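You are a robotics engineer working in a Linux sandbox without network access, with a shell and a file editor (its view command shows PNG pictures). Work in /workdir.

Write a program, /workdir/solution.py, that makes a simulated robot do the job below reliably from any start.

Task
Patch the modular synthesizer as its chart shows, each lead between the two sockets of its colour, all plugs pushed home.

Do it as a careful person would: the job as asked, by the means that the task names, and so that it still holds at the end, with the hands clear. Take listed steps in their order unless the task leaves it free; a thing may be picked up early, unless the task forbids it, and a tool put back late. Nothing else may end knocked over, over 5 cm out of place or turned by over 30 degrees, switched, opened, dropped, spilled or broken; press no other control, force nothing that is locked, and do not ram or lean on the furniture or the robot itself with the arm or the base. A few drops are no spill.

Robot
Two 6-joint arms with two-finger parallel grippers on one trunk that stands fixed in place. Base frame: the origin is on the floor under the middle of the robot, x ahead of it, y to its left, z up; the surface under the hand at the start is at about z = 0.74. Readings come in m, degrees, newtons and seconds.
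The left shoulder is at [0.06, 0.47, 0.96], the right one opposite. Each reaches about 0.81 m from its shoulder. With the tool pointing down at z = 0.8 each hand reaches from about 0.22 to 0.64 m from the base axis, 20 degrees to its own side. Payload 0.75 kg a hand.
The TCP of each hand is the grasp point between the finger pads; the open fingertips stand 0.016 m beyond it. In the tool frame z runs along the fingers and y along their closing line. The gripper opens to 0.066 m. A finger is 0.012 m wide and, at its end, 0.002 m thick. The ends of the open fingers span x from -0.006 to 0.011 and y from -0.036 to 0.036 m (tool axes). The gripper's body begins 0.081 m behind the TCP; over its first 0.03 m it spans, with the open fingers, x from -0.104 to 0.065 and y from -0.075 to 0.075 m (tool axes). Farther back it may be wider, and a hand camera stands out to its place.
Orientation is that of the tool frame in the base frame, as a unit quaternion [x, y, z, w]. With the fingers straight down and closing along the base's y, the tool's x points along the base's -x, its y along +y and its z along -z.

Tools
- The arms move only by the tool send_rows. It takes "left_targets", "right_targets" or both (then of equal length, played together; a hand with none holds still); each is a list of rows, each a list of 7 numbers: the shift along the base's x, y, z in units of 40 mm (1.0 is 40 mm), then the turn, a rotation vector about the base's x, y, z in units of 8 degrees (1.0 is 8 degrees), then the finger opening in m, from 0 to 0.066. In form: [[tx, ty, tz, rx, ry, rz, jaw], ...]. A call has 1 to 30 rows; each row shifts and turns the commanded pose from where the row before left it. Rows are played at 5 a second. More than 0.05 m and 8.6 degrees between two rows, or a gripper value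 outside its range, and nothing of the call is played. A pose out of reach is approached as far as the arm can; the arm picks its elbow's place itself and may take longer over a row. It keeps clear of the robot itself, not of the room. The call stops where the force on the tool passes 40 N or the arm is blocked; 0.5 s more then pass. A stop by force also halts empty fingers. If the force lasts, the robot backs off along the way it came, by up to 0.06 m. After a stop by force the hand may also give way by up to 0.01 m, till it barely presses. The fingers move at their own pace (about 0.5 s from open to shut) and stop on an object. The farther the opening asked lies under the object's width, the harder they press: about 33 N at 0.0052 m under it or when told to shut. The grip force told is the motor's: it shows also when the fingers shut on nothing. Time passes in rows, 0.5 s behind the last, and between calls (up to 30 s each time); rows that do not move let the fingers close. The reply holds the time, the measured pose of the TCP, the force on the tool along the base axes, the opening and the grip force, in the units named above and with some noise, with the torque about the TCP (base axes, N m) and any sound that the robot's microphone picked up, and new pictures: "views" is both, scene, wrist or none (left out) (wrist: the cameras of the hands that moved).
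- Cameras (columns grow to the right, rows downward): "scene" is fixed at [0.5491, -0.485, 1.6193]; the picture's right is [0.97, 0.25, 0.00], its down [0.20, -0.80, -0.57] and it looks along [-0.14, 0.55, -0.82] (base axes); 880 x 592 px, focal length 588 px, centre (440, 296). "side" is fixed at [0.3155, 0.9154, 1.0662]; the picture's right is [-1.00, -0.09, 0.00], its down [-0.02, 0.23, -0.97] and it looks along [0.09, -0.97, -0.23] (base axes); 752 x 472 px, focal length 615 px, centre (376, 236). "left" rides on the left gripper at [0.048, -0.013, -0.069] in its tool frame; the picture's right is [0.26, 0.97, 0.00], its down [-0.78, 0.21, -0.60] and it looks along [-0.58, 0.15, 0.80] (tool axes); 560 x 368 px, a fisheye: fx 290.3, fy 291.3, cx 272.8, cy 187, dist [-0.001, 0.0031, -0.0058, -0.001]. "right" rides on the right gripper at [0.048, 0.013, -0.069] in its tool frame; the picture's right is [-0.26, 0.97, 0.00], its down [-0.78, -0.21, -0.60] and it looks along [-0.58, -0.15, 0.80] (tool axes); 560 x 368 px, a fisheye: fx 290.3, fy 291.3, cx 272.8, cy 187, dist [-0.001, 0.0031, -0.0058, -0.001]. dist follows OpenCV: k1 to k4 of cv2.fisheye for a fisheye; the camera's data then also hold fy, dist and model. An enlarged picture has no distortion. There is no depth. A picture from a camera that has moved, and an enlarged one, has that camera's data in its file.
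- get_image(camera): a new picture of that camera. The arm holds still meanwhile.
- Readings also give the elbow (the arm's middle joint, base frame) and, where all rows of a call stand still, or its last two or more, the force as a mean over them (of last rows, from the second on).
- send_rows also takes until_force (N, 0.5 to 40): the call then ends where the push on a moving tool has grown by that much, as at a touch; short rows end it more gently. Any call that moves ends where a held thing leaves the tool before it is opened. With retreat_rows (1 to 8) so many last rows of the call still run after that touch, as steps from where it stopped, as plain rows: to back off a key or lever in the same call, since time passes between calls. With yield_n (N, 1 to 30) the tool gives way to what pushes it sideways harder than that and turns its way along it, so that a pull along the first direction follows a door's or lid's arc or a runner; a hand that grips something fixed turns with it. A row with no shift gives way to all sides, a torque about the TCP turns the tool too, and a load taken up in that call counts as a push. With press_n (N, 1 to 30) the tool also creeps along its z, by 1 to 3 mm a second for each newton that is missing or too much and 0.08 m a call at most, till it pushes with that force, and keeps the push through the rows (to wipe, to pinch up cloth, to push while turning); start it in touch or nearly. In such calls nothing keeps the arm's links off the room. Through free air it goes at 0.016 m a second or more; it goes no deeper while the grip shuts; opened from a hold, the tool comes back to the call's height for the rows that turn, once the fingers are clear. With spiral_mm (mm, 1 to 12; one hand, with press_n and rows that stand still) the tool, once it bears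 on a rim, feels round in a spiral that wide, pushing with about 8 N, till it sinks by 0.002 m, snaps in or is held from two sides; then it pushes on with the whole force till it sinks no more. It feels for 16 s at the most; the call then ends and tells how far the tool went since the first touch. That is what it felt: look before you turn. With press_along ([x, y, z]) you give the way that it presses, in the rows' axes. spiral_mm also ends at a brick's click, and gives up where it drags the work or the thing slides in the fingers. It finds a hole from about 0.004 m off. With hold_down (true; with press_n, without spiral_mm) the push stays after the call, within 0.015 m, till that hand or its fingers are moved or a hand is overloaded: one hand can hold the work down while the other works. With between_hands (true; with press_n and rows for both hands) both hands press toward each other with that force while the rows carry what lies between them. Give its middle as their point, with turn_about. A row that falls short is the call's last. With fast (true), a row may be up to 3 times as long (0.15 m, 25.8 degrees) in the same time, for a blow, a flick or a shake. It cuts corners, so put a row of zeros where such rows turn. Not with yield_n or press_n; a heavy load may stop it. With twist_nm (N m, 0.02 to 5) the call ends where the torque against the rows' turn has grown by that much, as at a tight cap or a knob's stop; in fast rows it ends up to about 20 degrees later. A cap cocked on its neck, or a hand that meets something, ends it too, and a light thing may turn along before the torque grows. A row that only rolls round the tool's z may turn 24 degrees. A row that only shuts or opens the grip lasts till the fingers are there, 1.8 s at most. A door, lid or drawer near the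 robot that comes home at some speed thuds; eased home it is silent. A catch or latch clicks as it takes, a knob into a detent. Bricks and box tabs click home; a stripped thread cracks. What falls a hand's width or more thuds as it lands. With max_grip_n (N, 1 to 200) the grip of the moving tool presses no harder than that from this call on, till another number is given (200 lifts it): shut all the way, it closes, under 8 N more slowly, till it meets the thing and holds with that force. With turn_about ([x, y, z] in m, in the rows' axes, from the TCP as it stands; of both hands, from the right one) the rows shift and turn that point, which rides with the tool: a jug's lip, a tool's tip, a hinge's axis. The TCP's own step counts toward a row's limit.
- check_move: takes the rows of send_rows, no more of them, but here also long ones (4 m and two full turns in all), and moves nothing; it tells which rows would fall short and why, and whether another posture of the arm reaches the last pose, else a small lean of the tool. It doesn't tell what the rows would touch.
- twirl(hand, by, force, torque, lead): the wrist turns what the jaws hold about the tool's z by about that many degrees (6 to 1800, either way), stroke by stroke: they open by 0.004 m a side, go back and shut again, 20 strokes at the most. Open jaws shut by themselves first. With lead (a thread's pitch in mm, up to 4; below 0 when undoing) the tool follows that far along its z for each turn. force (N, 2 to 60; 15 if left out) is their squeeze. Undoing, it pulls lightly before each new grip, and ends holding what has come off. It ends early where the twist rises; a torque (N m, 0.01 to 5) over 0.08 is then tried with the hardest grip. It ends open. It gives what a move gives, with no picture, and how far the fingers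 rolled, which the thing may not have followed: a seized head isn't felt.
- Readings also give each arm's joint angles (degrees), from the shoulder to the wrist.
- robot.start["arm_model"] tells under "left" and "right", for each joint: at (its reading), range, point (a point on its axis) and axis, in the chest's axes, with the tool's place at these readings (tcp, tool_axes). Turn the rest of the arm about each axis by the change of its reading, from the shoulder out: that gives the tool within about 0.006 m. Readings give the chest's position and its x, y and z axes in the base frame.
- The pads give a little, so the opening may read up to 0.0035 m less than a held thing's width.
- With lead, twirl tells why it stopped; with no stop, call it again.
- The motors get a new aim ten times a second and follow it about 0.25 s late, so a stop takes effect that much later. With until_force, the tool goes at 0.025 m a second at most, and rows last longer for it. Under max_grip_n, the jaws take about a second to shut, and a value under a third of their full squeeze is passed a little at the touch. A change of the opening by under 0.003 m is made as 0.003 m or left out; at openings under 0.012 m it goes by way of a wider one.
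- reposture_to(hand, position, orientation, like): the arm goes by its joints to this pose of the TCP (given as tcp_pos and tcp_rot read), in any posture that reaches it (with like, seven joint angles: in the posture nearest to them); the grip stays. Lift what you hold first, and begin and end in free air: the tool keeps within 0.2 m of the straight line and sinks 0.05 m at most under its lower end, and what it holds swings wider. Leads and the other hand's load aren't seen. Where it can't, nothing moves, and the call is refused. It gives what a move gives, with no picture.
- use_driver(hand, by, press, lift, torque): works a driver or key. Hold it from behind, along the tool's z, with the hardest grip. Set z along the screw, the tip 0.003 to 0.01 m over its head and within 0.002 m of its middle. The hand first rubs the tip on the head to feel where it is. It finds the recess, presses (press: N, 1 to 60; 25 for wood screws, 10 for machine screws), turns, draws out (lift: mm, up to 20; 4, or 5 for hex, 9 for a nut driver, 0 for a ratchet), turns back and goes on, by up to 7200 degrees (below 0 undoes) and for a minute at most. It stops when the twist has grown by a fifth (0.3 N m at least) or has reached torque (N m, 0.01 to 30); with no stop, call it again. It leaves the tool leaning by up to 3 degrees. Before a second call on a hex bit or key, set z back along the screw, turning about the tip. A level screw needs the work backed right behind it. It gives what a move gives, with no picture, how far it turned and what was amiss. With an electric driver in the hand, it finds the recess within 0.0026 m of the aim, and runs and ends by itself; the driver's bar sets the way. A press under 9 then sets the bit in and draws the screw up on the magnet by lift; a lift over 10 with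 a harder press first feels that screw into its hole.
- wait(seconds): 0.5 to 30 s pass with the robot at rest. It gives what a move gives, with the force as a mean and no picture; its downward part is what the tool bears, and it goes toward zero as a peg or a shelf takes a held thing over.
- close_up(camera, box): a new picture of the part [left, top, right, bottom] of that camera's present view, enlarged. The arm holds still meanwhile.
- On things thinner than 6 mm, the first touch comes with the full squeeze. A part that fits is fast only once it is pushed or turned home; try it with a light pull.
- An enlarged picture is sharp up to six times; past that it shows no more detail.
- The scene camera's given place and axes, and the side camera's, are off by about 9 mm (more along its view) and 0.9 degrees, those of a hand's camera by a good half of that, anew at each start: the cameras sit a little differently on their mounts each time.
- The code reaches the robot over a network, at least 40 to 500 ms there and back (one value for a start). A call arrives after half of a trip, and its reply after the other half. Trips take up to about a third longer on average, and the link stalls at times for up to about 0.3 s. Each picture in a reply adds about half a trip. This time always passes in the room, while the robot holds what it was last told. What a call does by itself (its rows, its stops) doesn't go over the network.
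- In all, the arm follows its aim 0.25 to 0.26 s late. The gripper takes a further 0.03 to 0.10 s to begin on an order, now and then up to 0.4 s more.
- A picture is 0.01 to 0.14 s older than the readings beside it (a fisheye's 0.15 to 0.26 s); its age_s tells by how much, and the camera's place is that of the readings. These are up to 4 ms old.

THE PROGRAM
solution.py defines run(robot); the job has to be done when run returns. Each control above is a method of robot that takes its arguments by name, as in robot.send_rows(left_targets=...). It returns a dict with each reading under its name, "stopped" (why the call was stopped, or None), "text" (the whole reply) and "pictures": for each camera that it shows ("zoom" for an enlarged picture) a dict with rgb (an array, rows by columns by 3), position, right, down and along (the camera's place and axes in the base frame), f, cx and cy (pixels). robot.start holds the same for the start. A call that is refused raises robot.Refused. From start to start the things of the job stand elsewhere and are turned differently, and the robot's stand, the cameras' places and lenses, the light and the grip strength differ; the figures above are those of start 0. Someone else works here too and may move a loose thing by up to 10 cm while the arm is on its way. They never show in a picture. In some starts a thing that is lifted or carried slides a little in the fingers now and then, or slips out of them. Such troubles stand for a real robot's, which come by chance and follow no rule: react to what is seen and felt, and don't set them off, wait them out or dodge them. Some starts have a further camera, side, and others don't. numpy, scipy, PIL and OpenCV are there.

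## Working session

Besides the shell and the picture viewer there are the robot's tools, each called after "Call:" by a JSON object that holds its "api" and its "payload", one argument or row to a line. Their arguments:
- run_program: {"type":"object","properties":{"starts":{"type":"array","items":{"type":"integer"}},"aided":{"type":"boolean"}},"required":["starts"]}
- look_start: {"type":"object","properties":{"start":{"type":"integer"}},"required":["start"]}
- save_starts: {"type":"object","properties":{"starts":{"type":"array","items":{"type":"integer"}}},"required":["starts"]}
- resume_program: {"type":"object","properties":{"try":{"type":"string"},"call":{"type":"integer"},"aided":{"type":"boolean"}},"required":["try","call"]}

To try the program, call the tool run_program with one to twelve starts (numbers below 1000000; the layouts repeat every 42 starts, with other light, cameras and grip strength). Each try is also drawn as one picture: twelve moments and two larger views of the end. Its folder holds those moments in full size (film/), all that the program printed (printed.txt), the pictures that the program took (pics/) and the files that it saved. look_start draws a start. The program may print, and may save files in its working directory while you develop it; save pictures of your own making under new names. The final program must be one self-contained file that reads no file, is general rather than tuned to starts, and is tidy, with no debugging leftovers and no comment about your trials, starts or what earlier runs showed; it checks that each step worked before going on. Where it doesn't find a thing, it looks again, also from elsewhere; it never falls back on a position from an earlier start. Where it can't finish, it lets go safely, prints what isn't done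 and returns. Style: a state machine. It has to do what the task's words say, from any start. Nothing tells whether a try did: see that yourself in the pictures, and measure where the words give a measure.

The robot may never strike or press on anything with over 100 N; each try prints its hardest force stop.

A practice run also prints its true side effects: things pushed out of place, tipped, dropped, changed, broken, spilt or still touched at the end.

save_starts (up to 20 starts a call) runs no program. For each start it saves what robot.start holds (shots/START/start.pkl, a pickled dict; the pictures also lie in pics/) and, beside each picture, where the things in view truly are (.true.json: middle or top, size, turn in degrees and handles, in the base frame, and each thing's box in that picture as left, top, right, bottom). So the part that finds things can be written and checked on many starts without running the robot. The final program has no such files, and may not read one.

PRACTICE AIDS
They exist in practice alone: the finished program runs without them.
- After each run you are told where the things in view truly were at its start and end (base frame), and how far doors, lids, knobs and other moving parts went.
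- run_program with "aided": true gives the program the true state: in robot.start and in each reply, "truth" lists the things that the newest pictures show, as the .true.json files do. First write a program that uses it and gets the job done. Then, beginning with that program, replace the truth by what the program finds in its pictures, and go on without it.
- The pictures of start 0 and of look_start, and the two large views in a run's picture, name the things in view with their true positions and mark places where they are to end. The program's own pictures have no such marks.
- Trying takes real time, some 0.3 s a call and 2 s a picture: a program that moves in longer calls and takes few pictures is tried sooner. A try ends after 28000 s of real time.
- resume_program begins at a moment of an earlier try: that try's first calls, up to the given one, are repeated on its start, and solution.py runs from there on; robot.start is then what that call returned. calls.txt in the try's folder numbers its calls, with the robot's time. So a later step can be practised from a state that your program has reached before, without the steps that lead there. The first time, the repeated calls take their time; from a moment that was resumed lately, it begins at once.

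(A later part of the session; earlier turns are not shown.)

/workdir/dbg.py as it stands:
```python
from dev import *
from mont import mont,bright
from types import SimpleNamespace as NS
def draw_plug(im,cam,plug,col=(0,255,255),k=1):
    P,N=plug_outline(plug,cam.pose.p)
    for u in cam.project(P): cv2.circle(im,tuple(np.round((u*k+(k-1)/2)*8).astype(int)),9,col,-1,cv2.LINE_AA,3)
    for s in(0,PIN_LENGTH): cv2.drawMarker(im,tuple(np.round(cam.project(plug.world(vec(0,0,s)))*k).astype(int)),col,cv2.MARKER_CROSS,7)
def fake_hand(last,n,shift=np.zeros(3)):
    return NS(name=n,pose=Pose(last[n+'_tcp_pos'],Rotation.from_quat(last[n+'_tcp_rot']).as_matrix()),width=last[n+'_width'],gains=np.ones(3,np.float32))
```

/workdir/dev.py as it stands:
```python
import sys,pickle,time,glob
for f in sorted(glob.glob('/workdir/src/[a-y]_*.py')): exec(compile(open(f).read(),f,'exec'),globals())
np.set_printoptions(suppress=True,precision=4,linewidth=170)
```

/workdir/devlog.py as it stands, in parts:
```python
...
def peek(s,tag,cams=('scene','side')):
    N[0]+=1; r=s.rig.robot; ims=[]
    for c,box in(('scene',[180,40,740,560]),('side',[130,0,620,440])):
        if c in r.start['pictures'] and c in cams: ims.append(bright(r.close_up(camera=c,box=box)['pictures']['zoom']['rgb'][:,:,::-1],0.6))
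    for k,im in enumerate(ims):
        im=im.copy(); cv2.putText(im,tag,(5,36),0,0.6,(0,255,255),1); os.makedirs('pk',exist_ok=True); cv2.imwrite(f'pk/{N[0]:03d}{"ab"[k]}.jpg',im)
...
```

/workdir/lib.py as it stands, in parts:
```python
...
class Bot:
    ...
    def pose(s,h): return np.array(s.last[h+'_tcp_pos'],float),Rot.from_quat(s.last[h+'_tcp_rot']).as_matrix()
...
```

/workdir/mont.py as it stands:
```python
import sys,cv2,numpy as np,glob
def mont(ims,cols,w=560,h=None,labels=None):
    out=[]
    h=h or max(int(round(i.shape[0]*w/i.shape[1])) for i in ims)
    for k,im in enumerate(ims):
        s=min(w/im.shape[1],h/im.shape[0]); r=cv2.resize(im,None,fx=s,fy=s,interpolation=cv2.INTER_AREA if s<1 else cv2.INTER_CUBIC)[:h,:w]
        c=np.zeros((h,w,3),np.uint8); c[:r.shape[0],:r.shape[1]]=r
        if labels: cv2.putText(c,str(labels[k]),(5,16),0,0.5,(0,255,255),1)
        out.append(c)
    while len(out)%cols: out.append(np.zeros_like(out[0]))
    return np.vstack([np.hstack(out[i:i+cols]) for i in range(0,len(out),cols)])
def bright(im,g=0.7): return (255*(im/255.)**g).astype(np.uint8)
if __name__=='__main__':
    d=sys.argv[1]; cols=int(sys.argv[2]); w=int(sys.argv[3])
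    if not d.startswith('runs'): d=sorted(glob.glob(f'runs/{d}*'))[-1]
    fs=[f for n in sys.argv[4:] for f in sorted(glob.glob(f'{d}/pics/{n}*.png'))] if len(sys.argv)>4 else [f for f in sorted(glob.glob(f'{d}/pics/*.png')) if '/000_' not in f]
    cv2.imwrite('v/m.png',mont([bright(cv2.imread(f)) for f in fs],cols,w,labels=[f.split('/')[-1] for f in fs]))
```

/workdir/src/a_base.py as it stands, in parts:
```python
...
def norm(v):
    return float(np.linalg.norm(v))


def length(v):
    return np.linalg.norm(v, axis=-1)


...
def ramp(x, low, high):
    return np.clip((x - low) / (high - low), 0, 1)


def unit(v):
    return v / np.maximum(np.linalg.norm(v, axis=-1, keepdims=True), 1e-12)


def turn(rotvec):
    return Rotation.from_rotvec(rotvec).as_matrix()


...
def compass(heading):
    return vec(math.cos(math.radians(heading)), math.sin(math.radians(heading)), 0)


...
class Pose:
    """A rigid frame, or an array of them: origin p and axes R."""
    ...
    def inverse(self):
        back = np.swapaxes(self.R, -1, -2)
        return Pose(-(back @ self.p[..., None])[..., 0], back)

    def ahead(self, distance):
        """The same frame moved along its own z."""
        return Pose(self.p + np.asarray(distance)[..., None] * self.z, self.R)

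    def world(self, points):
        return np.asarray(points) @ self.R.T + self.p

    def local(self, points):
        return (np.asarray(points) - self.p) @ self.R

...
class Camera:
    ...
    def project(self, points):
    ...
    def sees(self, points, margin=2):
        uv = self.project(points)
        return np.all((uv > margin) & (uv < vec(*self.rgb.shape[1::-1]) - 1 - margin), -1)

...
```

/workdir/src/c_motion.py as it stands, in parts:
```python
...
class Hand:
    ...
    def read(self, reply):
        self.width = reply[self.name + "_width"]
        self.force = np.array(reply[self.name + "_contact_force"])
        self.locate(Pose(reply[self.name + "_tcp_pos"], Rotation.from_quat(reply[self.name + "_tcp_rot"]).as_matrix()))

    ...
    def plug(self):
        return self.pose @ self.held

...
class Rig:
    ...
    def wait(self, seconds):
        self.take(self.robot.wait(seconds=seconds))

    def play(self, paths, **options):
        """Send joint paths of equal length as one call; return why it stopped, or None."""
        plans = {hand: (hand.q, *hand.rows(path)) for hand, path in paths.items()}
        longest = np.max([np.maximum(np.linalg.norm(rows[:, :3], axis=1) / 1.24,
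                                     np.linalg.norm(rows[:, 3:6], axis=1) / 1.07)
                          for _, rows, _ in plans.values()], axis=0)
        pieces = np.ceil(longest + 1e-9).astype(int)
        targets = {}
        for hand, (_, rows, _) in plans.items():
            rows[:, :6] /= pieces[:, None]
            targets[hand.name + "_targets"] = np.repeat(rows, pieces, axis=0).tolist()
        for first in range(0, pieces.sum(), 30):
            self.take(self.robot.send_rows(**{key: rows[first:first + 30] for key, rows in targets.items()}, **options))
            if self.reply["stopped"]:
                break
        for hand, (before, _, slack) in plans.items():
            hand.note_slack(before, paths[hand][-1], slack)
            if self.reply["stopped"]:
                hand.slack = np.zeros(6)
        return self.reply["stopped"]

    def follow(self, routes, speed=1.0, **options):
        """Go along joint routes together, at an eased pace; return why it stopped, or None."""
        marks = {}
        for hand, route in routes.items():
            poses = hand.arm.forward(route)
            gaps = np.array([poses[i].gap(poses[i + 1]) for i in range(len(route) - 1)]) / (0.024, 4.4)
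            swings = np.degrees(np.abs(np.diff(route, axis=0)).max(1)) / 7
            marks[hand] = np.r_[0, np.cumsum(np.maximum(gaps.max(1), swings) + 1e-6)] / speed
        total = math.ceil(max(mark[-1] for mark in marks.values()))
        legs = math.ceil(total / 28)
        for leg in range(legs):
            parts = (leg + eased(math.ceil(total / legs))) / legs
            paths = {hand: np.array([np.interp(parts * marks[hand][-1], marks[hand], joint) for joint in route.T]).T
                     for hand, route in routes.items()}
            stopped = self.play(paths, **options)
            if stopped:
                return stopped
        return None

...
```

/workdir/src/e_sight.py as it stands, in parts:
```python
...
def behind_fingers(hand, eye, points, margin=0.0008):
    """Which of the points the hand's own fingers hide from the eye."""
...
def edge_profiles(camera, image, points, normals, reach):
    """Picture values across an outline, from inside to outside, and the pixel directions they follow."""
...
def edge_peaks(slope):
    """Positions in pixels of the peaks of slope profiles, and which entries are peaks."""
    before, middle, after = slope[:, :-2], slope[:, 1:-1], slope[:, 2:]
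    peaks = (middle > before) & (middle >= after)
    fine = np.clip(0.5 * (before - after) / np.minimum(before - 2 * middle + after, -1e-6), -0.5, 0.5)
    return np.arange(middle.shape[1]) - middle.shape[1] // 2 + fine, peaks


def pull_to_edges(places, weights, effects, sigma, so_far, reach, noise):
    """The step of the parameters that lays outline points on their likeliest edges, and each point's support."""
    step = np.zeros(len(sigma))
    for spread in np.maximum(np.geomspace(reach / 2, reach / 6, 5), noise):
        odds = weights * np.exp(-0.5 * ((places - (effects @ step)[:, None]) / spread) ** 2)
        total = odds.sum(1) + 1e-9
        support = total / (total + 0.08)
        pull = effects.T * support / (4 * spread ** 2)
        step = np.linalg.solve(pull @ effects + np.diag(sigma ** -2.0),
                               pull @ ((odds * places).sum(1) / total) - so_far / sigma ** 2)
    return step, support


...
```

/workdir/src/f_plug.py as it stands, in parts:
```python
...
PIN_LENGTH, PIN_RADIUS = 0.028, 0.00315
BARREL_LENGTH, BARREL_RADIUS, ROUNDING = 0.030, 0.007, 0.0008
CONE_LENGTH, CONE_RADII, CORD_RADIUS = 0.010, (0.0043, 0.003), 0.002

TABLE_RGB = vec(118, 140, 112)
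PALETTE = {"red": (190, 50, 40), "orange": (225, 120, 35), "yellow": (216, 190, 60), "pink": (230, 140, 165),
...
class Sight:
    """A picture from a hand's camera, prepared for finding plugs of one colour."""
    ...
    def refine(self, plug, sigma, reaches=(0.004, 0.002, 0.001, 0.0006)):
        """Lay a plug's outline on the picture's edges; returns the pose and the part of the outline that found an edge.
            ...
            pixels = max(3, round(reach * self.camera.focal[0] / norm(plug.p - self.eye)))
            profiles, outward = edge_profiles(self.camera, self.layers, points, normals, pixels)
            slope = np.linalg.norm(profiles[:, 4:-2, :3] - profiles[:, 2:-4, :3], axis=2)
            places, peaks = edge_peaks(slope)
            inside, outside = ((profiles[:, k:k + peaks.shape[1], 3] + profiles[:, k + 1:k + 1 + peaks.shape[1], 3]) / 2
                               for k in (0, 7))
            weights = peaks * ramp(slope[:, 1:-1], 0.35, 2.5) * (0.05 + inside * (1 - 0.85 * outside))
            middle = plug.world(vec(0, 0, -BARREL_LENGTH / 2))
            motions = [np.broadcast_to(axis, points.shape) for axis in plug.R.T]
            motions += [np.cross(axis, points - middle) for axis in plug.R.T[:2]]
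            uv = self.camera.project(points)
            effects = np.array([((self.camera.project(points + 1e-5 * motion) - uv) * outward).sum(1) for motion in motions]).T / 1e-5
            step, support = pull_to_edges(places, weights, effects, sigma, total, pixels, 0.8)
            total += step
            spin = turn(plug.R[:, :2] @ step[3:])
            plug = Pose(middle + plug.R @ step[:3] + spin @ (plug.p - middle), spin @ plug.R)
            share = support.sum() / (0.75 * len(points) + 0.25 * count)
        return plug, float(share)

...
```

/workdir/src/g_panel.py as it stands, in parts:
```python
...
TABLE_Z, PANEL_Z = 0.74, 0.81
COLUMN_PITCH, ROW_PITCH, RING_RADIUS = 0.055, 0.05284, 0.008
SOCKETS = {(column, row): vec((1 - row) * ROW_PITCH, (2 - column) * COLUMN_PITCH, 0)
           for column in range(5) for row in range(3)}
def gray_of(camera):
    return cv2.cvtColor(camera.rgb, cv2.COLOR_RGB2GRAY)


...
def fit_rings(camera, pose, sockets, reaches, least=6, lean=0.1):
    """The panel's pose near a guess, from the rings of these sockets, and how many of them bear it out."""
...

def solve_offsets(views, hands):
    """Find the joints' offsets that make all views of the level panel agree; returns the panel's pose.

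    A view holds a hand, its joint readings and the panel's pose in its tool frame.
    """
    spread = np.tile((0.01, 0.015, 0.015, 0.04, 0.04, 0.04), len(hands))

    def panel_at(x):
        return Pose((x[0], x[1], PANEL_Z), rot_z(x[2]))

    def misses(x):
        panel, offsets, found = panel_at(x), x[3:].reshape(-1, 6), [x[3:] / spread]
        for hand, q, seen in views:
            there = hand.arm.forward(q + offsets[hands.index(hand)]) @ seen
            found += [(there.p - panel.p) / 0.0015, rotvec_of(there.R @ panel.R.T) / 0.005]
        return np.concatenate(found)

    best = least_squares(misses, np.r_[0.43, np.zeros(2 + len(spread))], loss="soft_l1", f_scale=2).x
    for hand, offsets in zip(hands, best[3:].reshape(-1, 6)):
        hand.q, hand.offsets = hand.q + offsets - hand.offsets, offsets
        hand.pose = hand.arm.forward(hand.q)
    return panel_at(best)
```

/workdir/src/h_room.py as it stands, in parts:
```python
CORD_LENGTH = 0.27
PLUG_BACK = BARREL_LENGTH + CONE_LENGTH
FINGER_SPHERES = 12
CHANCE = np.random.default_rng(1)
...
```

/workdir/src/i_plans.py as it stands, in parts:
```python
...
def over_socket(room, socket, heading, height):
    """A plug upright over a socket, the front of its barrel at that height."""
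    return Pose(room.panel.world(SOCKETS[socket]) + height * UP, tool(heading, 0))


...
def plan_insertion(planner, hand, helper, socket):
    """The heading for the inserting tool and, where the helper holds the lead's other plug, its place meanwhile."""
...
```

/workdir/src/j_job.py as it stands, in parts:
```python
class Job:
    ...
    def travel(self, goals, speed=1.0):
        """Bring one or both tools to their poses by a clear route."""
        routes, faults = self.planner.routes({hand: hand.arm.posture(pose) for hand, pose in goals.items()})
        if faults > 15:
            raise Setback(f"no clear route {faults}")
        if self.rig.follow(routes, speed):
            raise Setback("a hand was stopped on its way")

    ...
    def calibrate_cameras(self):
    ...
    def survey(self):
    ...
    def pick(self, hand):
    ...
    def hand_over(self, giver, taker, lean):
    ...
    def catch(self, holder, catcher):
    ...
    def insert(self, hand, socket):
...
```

View /workdir/v/m.png

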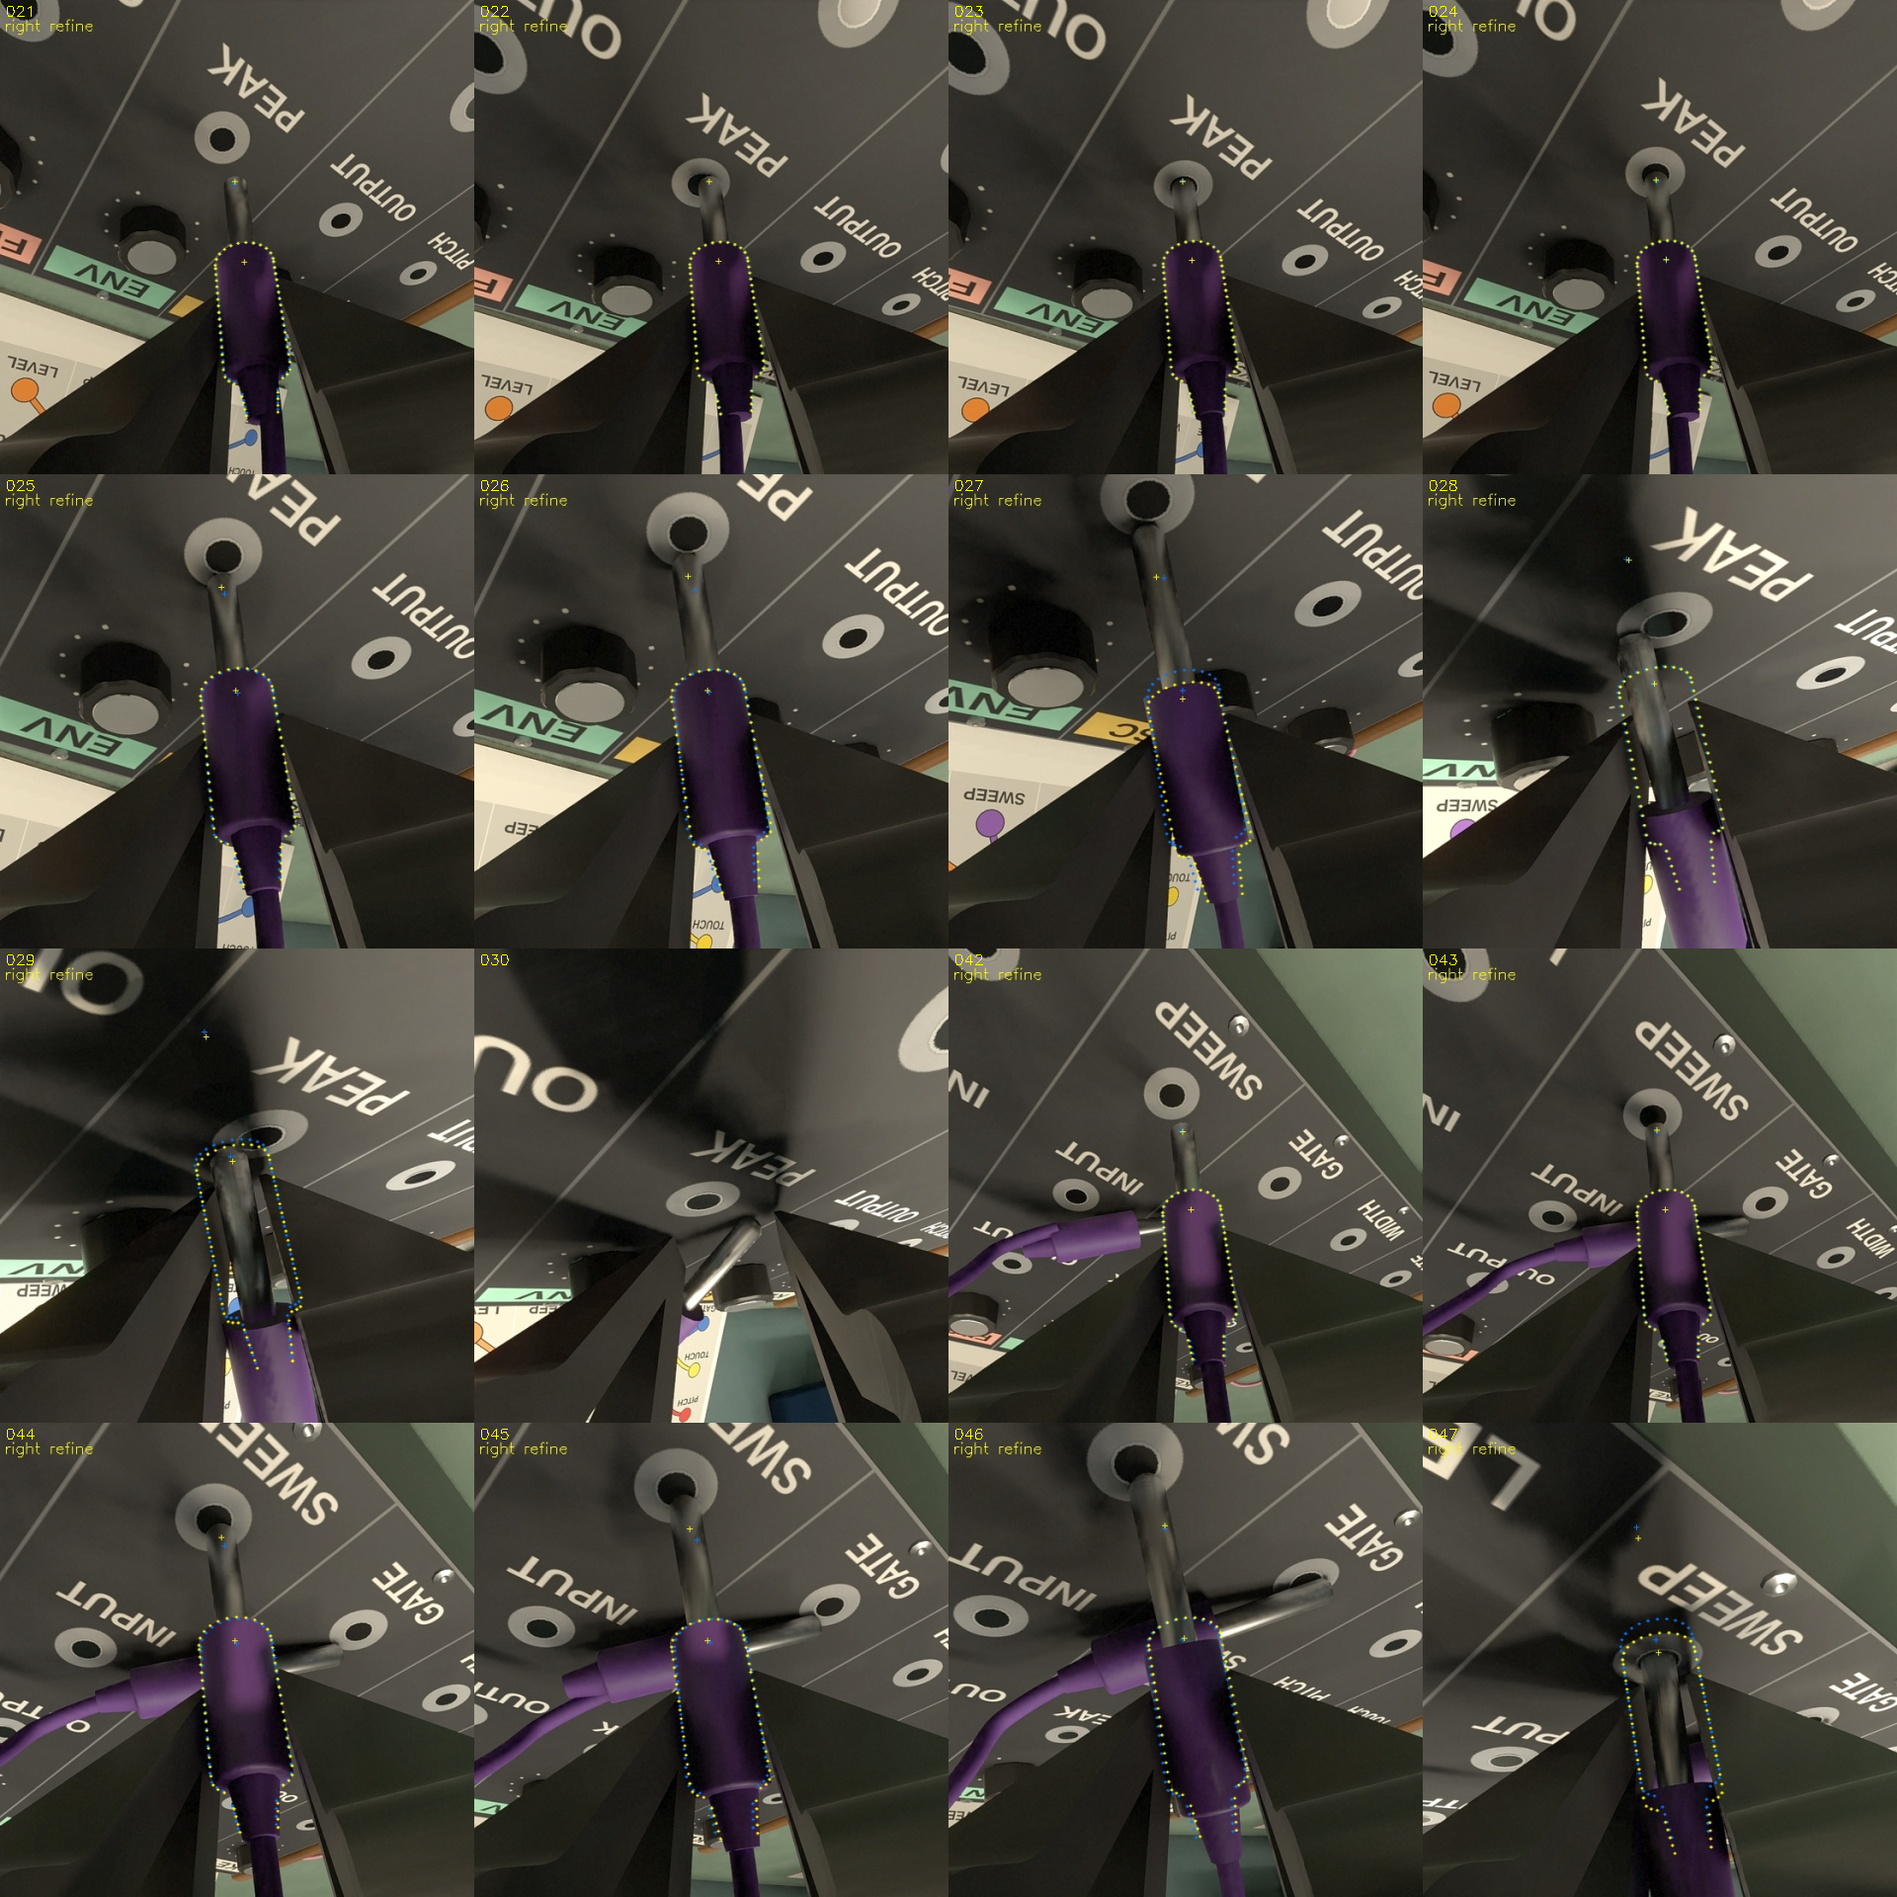

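```bash
cd /workdir && head -20 runs/011_start0/calls.txt; cat > t11.py <<'E'
from dbg import *
def load(run,n):
    d=sorted(glob.glob(f'runs/{run}*'))[-1]
    return pickle.load(open(f'{d}/ov/{n:03d}.pkl','rb'))
if __name__=='__main__':
  ims=[]
  for n in (21,25,27,42,44,46):
    r=load('011',n); cam=r['cam']
    ims.append(cv2.resize(bright(cam.rgb[:,:,::-1],0.6)[20:330,130:440],None,fx=2,fy=2,interpolation=cv2.INTER_CUBIC))
  cv2.imwrite('v/m.png',mont(ims,3,620))
E
python3 t11.py
```

```text
1 3.4 s send_rows
2 4.2 s send_rows
3 5.3 s wait
4 5.4 s close_up
5 6.4 s send_rows
6 7.5 s wait
7 7.6 s close_up
8 10.0 s send_rows
9 10.8 s send_rows
10 11.8 s wait
11 11.9 s close_up
12 12.9 s send_rows
13 14.0 s wait
14 14.1 s close_up
15 16.5 s send_rows
16 19.5 s send_rows
17 19.6 s close_up
18 23.5 s send_rows
19 23.6 s close_up
20 27.7 s send_rows
```

View /workdir/v/m.png

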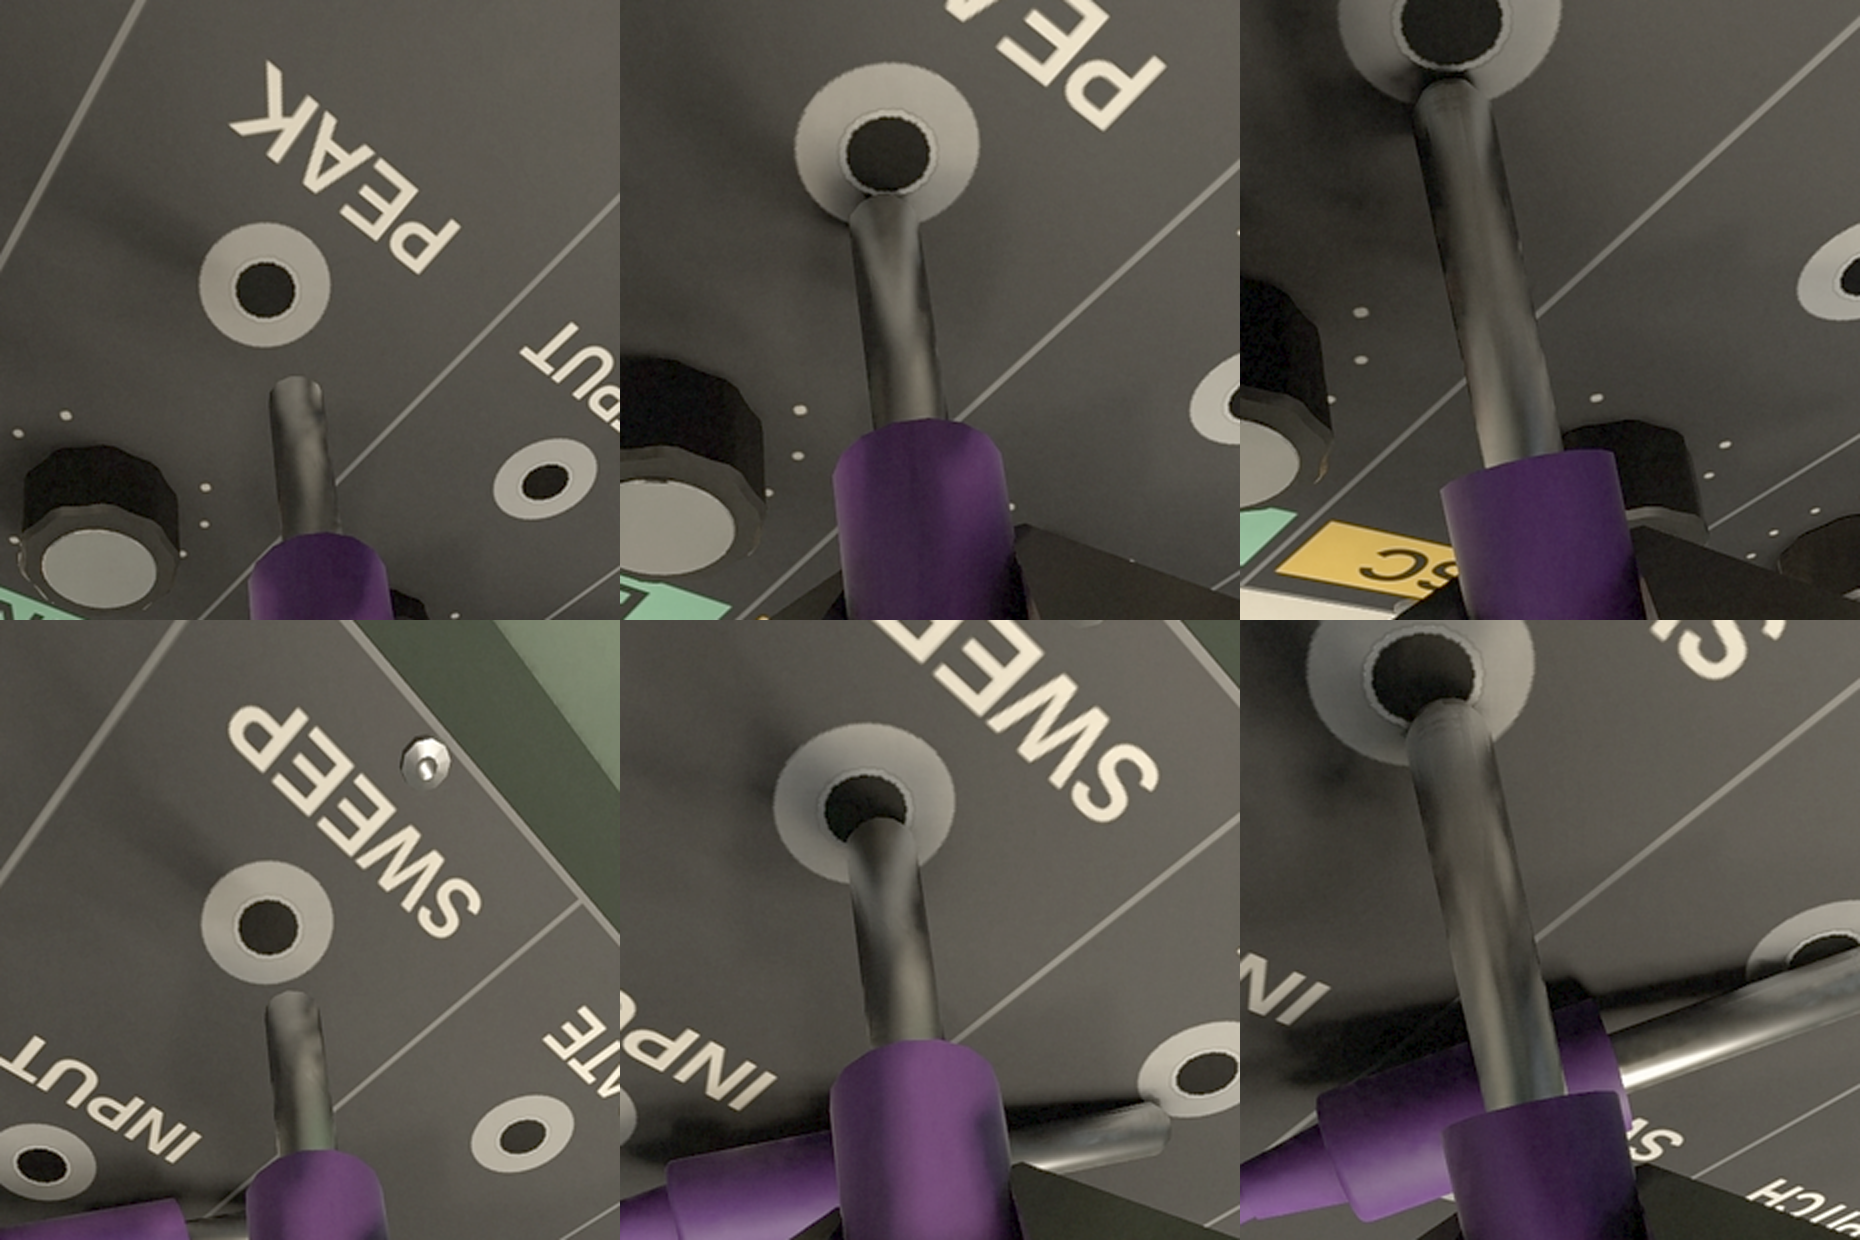

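```bash
cd /workdir
cat > t12.py <<'E'
from t11 import *
def ring_outline(sockets):
    a=np.radians(np.arange(0,360,15)); sp=np.c_[np.cos(a),np.sin(a),0*a]
    P=np.concatenate([s+r*sp for s in sockets for r in (RING_RADIUS,HOLE)]); N=np.concatenate([k*sp for s in sockets for k in (1,-1)])
    return P,N
HOLE=0.0037
def hidden_by_plug(plug,eye,pts):
    out=np.zeros(len(pts),bool)
    rays=unit(pts-eye)
    for s,r in [(s,0.004) for s in np.linspace(0,PIN_LENGTH,8)]+[(s,0.0085) for s in np.linspace(-0.04,0,9)]:
        c=plug.ahead(s).p-eye
        out|=length(np.cross(rays,c))<r
    return out
def fit_panel(cam,hand,panel,plug,sigma,reaches=(0.004,0.002,0.001,0.0006)):
    img=np.log(cv2.GaussianBlur(gray_of(cam).astype(np.float32),(0,0),0.7)+25)
    img=np.sqrt(cv2.GaussianBlur(gray_of(cam).astype(np.float32),(0,0),0.7))
    P0,N0=ring_outline(SOCKETS.values()); total=np.zeros(6); eye=cam.pose.p; pivot=plug.ahead(PIN_LENGTH).p
    for reach in reaches:
        P,N=panel.world(P0),N0@panel.R.T
        seen=cam.sees(P,6)&~behind_fingers(hand,eye,P)&~hidden_by_plug(plug,eye,P); P,N=P[seen],N[seen]
        px=max(3,round(reach*cam.focal[0]/norm(pivot-eye)))
        prof,outw=edge_profiles(cam,img,P,N,px); slope=prof[:,2:-4]-prof[:,4:-2]
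        places,peaks=edge_peaks(slope); w=peaks*ramp(slope[:,1:-1],0.4,2.0)
        motions=[np.broadcast_to(a,P.shape) for a in np.eye(3)]+[np.cross(a,P-pivot) for a in np.eye(3)]
        uv=cam.project(P); eff=np.array([((cam.project(P+1e-5*m)-uv)*outw).sum(1) for m in motions]).T/1e-5
        step,sup=pull_to_edges(places,w,eff,sigma,total,px,0.8); total+=step
        spin=turn(step[3:]); panel=Pose(pivot+step[:3]+spin@(panel.p-pivot),spin@panel.R)
    res=np.array([places[i,np.argmax(w[i]*np.exp(-places[i]**2/8))] for i in range(len(P))])
    return panel,total,sup,P,res
if __name__=='__main__':
  ims=[]
  base=Pose((0.4017,0.0184,0.81),rot_z(0))
  for n in (21,22,23,24,25,26,27,42,43,44,45,46):
    r=load('011',n); cam=r['cam']; hand=r['hand']; plug=r['calls'][0][3][0]
    if n==21:
        best=None
        for yaw in np.radians(np.arange(-9,10,1)):
            p,c=fit_rings(cam,Pose(base.p,rot_z(yaw)),[SOCKETS[k] for k in((2,0),(1,0),(0,0),(1,1))],(0.008,0.003),3,0.02)
            if best is None or c>best[0] or (c==best[0] and p.gap(Pose(base.p,rot_z(yaw)))[1]<best[3]): best=(c,p,yaw,p.gap(Pose(base.p,rot_z(yaw)))[1])
        print(best[0],np.degrees(best[2]),best[3]); base=Pose(base.p,rot_z(best[2]))
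    sock=SOCKETS[(2,0) if n<40 else (3,2)]
    panel,tot,sup,P,res=fit_panel(cam,hand,base,plug,vec(.004,.004,.004,.02,.02,.02))
    s=Sight(cam,hand,'purple'); pl=plug
    for k in range(4): pl,share=s.refine(pl,vec(0.003,0.001,0.003,0.03,0.2))
    h=hand.pose.inverse()@pl
    tip=panel.local(pl.ahead(PIN_LENGTH).p)-sock
    print(n,(tot[:3]*1e3).round(1),np.degrees(tot[3:]).round(1),round(sup.sum()),len(sup),'res',np.median(res).round(2),'tip',(tip*1e3).round(1),'held',(h.p*1e3).round(1),round(np.degrees(np.arctan2(h.z[0],h.z[2])),1),round(share,2))
    im=bright(cam.rgb[:,:,::-1],0.6).copy(); draw_plug(im,cam,pl)
    for u in cam.project(P): cv2.circle(im,tuple(np.round(u*8).astype(int)),8,(0,0,255),-1,cv2.LINE_AA,3)
    ims.append(im)
  cv2.imwrite('v/m.png',mont(ims,4,480))
E
python3 t12.py
```

```text
3 -1.0 2.795551644402021
21 [-0.6 -2.4 -3.9] [-0.  -0.5 -0.2] 157 178 res 0.48 tip [-3.  -0.2 21.4] held [12.2  0.1 20.4] 27.5 0.62
22 [ 2.1 -4.  -0. ] [ 0.1 -0.1 -0.5] 149 176 res 0.52 tip [-3.9 -0.2  2.9] held [12.1  0.1 20.7] 26.4 0.56
23 [ 0.9 -2.8  2.2] [-0.1  0.2 -0.3] 140 167 res 0.4 tip [-0.7 -1.   0.4] held [11.9  0.1 20.6] 24.9 0.58
24 [ 3.  -3.2  3.1] [ 0.4 -0.2 -0.3] 116 158 res 0.22 tip [-0.2 -0.4  2.5] held [12.4  0.1 20.2] 27.2 0.57
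25 [ 0.4 -3.7  3.6] [-0.6 -0.7 -0.8] 87 102 res 0.51 tip [4.5 1.  2. ] held [13.4  0.1 19.4] 33.5 0.58
26 [ 0.3 -4.2  3.8] [-0.4 -1.  -0.9] 91 109 res 0.5 tip [4.8 0.9 2.2] held [15.1  0.1 17.5] 42.7 0.57
27 [ 0.6 -4.8  3.3] [-0.5  0.3 -0.7] 85 105 res 0.24 tip [4.  2.2 2.6] held [16.1  0.2 13.5] 60.4 0.61
42 [0.4 1.3 0.1] [ 0.2 -0.1 -0.4] 240 277 res 0.33 tip [-3.3 -1.  17.6] held [11.8  0.1 25. ] 28.9 0.62
43 [0.5 0.7 0.4] [-0.2  0.  -0.3] 193 243 res 0.32 tip [-1.3 -0.6  6.6] held [12.   0.2 23.9] 27.3 0.59
44 [0.6 0.6 2.9] [ 0.1 -0.  -0.5] 156 201 res 0.44 tip [-0.4  1.3  2.8] held [13.1  0.3 23. ] 32.1 0.58
45 [1.3 0.8 3.1] [ 0.4  0.1 -0.7] 148 195 res 0.38 tip [-0.4  1.3  2.8] held [15.4  0.2 20.2] 45.2 0.55
46 [ 0.8 -0.9  3.6] [-0.3 -0.2 -0.6] 143 222 res 0.11 tip [1.  2.7 2.8] held [15.2  0.2 14.1] 59.8 0.48
```

View /workdir/v/m.png

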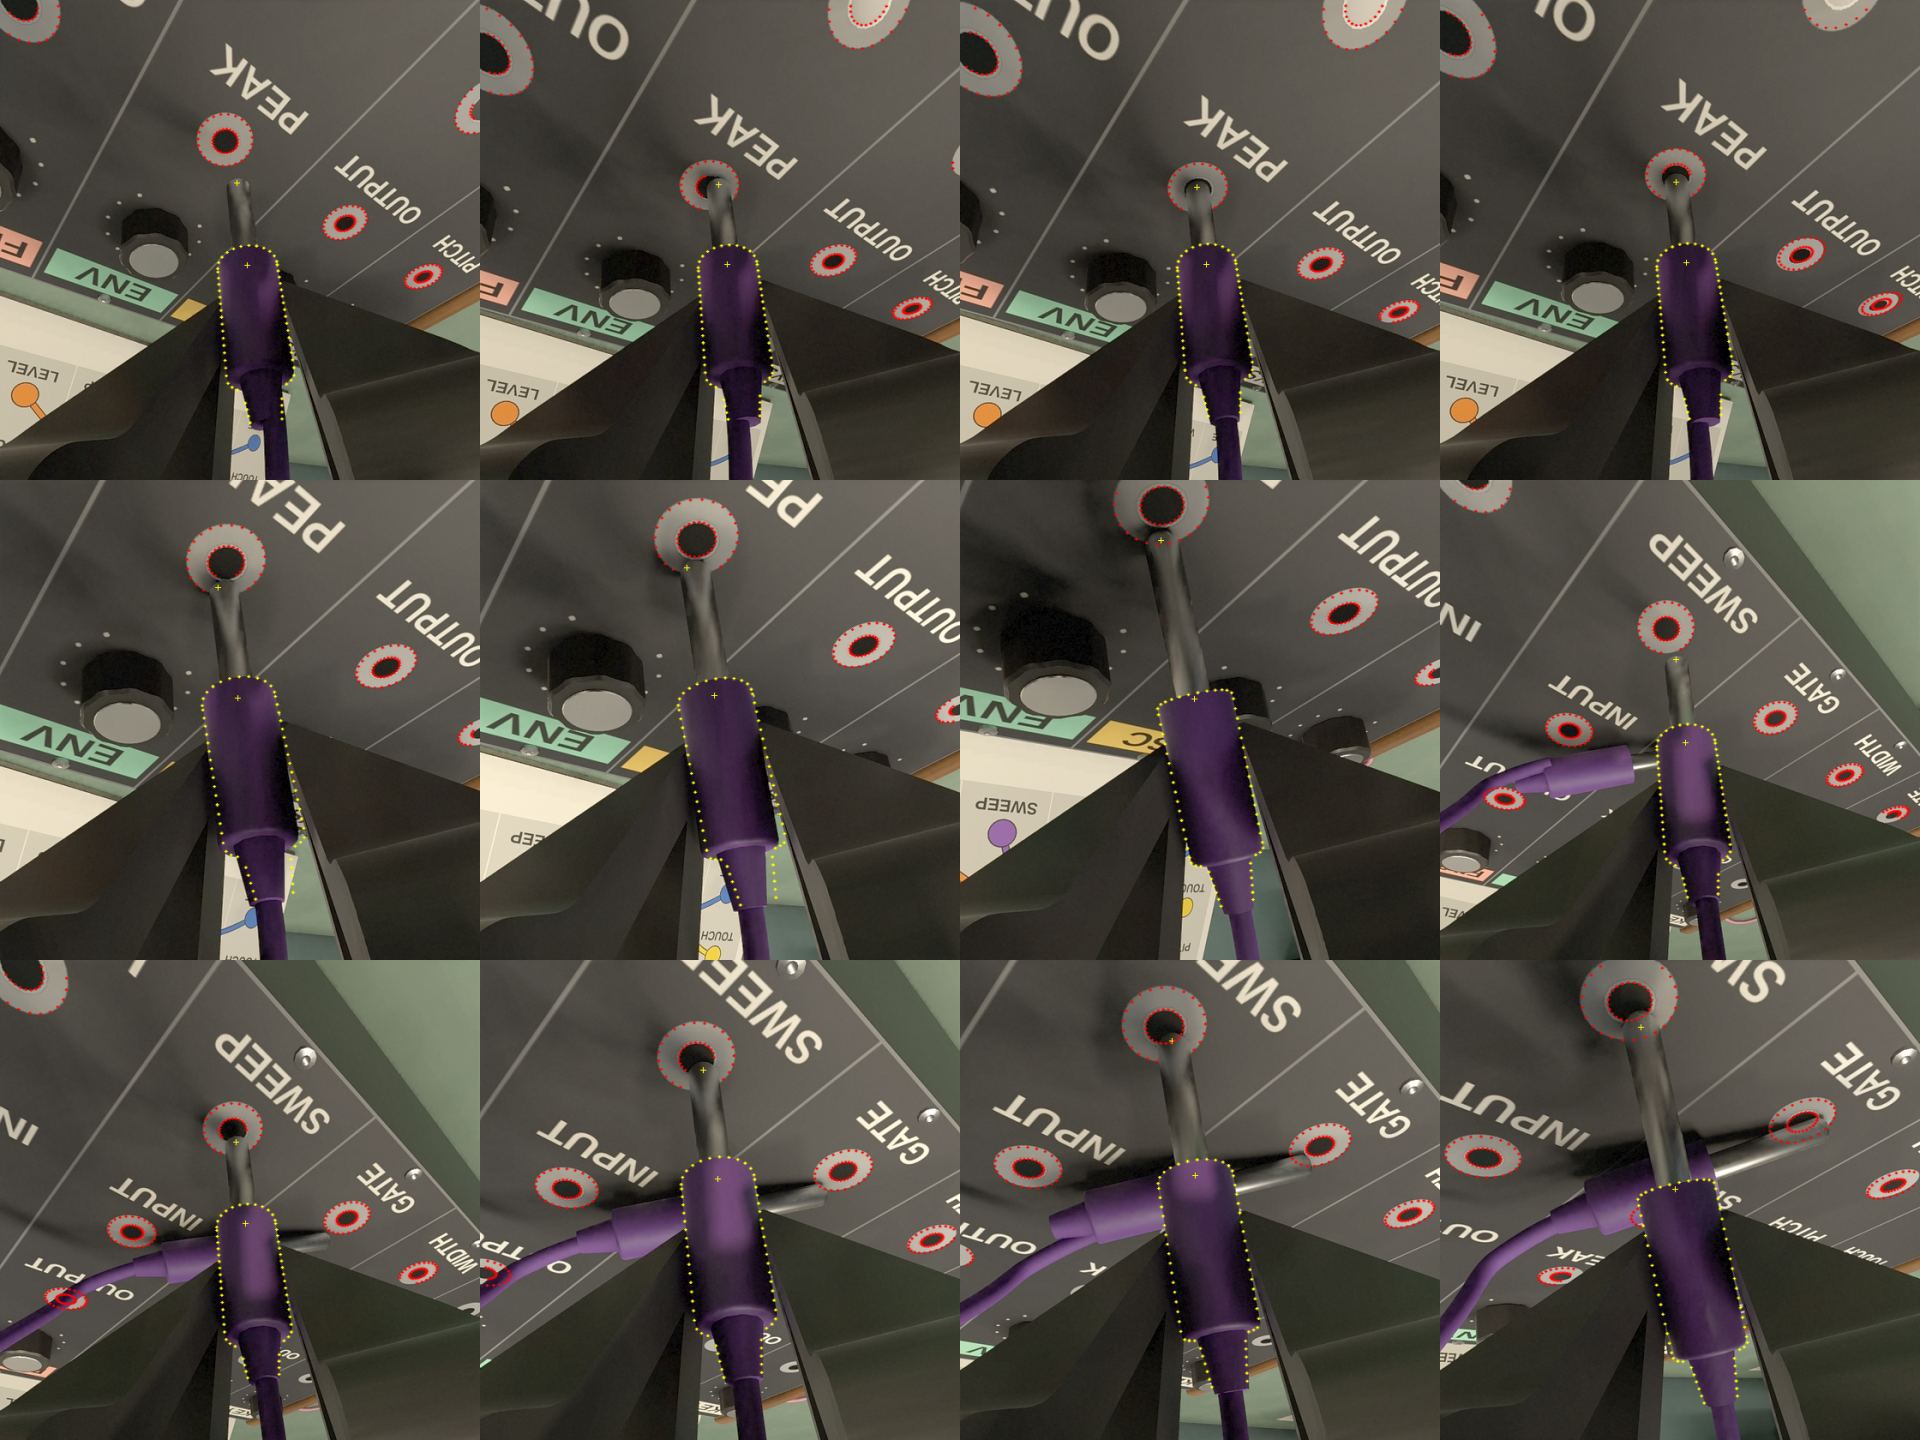

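```bash
cd /workdir && python3 - <<'E'
import re
p='src/g_panel.py'; s=open(p).read()
s=s.replace("COLUMN_PITCH, ROW_PITCH, RING_RADIUS = 0.055, 0.05284, 0.008","COLUMN_PITCH, ROW_PITCH, RING_RADIUS, HOLE_RADIUS = 0.055, 0.05284, 0.008, 0.0037")
s=s.replace('''def solve_offsets(''','''def behind_plug(plug, eye, points):
    """Which of the points a plug hides from the eye."""
    centres = plug.ahead(np.linspace(PIN_LENGTH, -PLUG_BACK, 18)).p - eye
    radii = np.where(np.arange(18) < 7, PIN_RADIUS + 0.001, BARREL_RADIUS + 0.0015)
    return (length(np.cross(unit(points - eye)[:, None], centres)) < radii).any(1)


def trace_rings(camera, hand, panel, sockets, plugs, pivot, reaches=(0.005, 0.0025, 0.001, 0.0006)):
    """The panel's pose from the edges of the rings in a near view, and how many whole rings' worth of edge bear it out."""
    image, eye = np.sqrt(cv2.GaussianBlur(gray_of(camera).astype(np.float32), (0, 0), 0.7)), camera.pose.p
    spokes = np.array([compass(angle) for angle in range(0, 360, 15)])
    rims = np.concatenate([SOCKETS[socket] + radius * spokes for socket in sockets for radius in (RING_RADIUS, HOLE_RADIUS)])
    darker = np.tile(np.r_[spokes, -spokes], (len(sockets), 1))
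    total = np.zeros(7)
    for reach in reaches:
        points = panel.world(rims)
        seen = camera.sees(points, 6) & ~behind_fingers(hand, eye, points)
        for plug in plugs:
            seen &= ~behind_plug(plug, eye, points)
        if seen.sum() < 20:
            return panel, 0.0
        points, pixels = points[seen], max(3, round(reach * camera.focal[0] / norm(pivot - eye)))
        profiles, outward = edge_profiles(camera, image, points, darker[seen] @ panel.R.T, pixels)
        slope = profiles[:, 2:-4] - profiles[:, 4:-2]
        places, peaks = edge_peaks(slope)
        effects = np.c_[motion_effects(camera, points, outward, np.eye(3), np.eye(3), pivot), np.ones(len(points))]
        step, support = pull_to_edges(places - total[6], peaks * ramp(slope[:, 1:-1], 0.4, 2), effects,
                                      vec(0.004, 0.004, 0.004, 0.012, 0.012, 0.02, 0.4), total, pixels, 0.8)
        total += step
        spin = turn(step[3:6])
        panel = Pose(pivot + step[:3] + spin @ (panel.p - pivot), spin @ panel.R)
    return panel, support.sum() / 48


def solve_offsets(''')
open(p,'w').write(s)
p='src/e_sight.py'; s=open(p).read()
s=s.replace('''def pull_to_edges(''','''def motion_effects(camera, points, outward, shifts, turns, pivot):
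    """By how many pixels outline points move outward for a unit shift along, or turn about, each given axis."""
    motions = [np.broadcast_to(axis, points.shape) for axis in shifts] + [np.cross(axis, points - pivot) for axis in turns]
    return (((camera.project(points + 1e-5 * np.array(motions)) - camera.project(points)) * outward).sum(-1) / 1e-5).T


def pull_to_edges(''')
open(p,'w').write(s)
p='src/f_plug.py'; s=open(p).read()
a=s.index("            motions = [np.broadcast_to"); b=s.index("            step, support = pull_to_edges")
s=s[:a]+"            effects = motion_effects(self.camera, points, outward, plug.R.T, plug.R.T[:2], middle)\n"+s[b:]
s=s.replace("CORD_RADIUS = 0.010, (0.0043, 0.003), 0.002\n","CORD_RADIUS = 0.010, (0.0043, 0.003), 0.002\nPLUG_BACK = BARREL_LENGTH + CONE_LENGTH\n")
open(p,'w').write(s)
p='src/h_room.py'; s=open(p).read()
s=s.replace("PLUG_BACK = BARREL_LENGTH + CONE_LENGTH\n","")
open(p,'w').write(s)
p='src/c_motion.py'; s=open(p).read()
s=s.replace('''np.repeat(rows, pieces, axis=0).tolist()
        for first in range(0, pieces.sum(), 30):''','''np.repeat(rows, pieces, axis=0).tolist() + [[0] * 6 + [hand.jaw]] * 2
        for first in range(0, pieces.sum() + 2, 30):''')
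s=s.replace("legs = math.ceil(total / 28)","legs = math.ceil(total / 26)")
open(p,'w').write(s)
p='devlog.py'; s=open(p).read()
s+='''
import atexit,glob
class Tap:
    "counts and logs the calls"
    def __init__(s,robot,n=0): s._r=robot; s.n=n; s.start=robot.start; s.Refused=robot.Refused; s.log=[]; atexit.register(s.dump)
    def dump(s): pickle.dump(s.log,open('log.pkl','wb'))
    def __getattr__(s,name):
        f=getattr(s._r,name)
        def g(**k):
            r=f(**k); s.n+=1; s.log.append((s.n,name,k,{a:b for a,b in r.items() if a!='pictures'})); return r
        return g
def checkpoint(j,tag=''):
    r=j.rig.robot; j.rig.robot=None; rep=j.rig.reply; j.rig.reply=None; os.makedirs('cp',exist_ok=True)
    pickle.dump((j,N[0],r.start['pictures'].keys().__contains__('side')),open(f'cp/{r.n}.pkl','wb')); j.rig.robot=r; j.rig.reply=rep
    if tag: print('CP',r.n,tag)
def restore(robot,run,n):
    j,N[0],side=pickle.load(open(sorted(glob.glob(f'/workdir/runs/{run}*/cp/{n}.pkl'))[-1],'rb'))
    j.rig.robot=Tap(robot,n); j.rig.reply=robot.start; j.rig.robot.start=dict(pictures={'scene':0}|({'side':0} if side else {})); return j
'''
open(p,'w').write(s)
E
cat > solution.py <<'E'
import sys
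sys.path.insert(0,'/workdir')
from devlog import *
def run(robot):
    j=Job(Tap(robot)); L,R=j.hands
    j.calibrate_cameras(); j.survey(); j.rig.wait(0.5); checkpoint(j,'surveyed')
    j.colour='purple'
    j.pick(L); j.hand_over(L,R,27); j.rig.wait(0.5); checkpoint(j,'handed'); j.catch(R,L); j.rig.wait(0.5); checkpoint(j,'caught')
    socket=(2,0); hand=R; helper=L
    heading, waiting, faults = plan_insertion(j.planner, hand, helper, socket)
    goals = {hand: over_socket(j.room, socket, heading, HOVER) @ hand.held.inverse(), helper: waiting}
    j.travel(goals, 0.8); j.heading=heading; j.rig.wait(0.5); checkpoint(j,'hover'); j.peek('hover')
E
```

```text
(no output)
```

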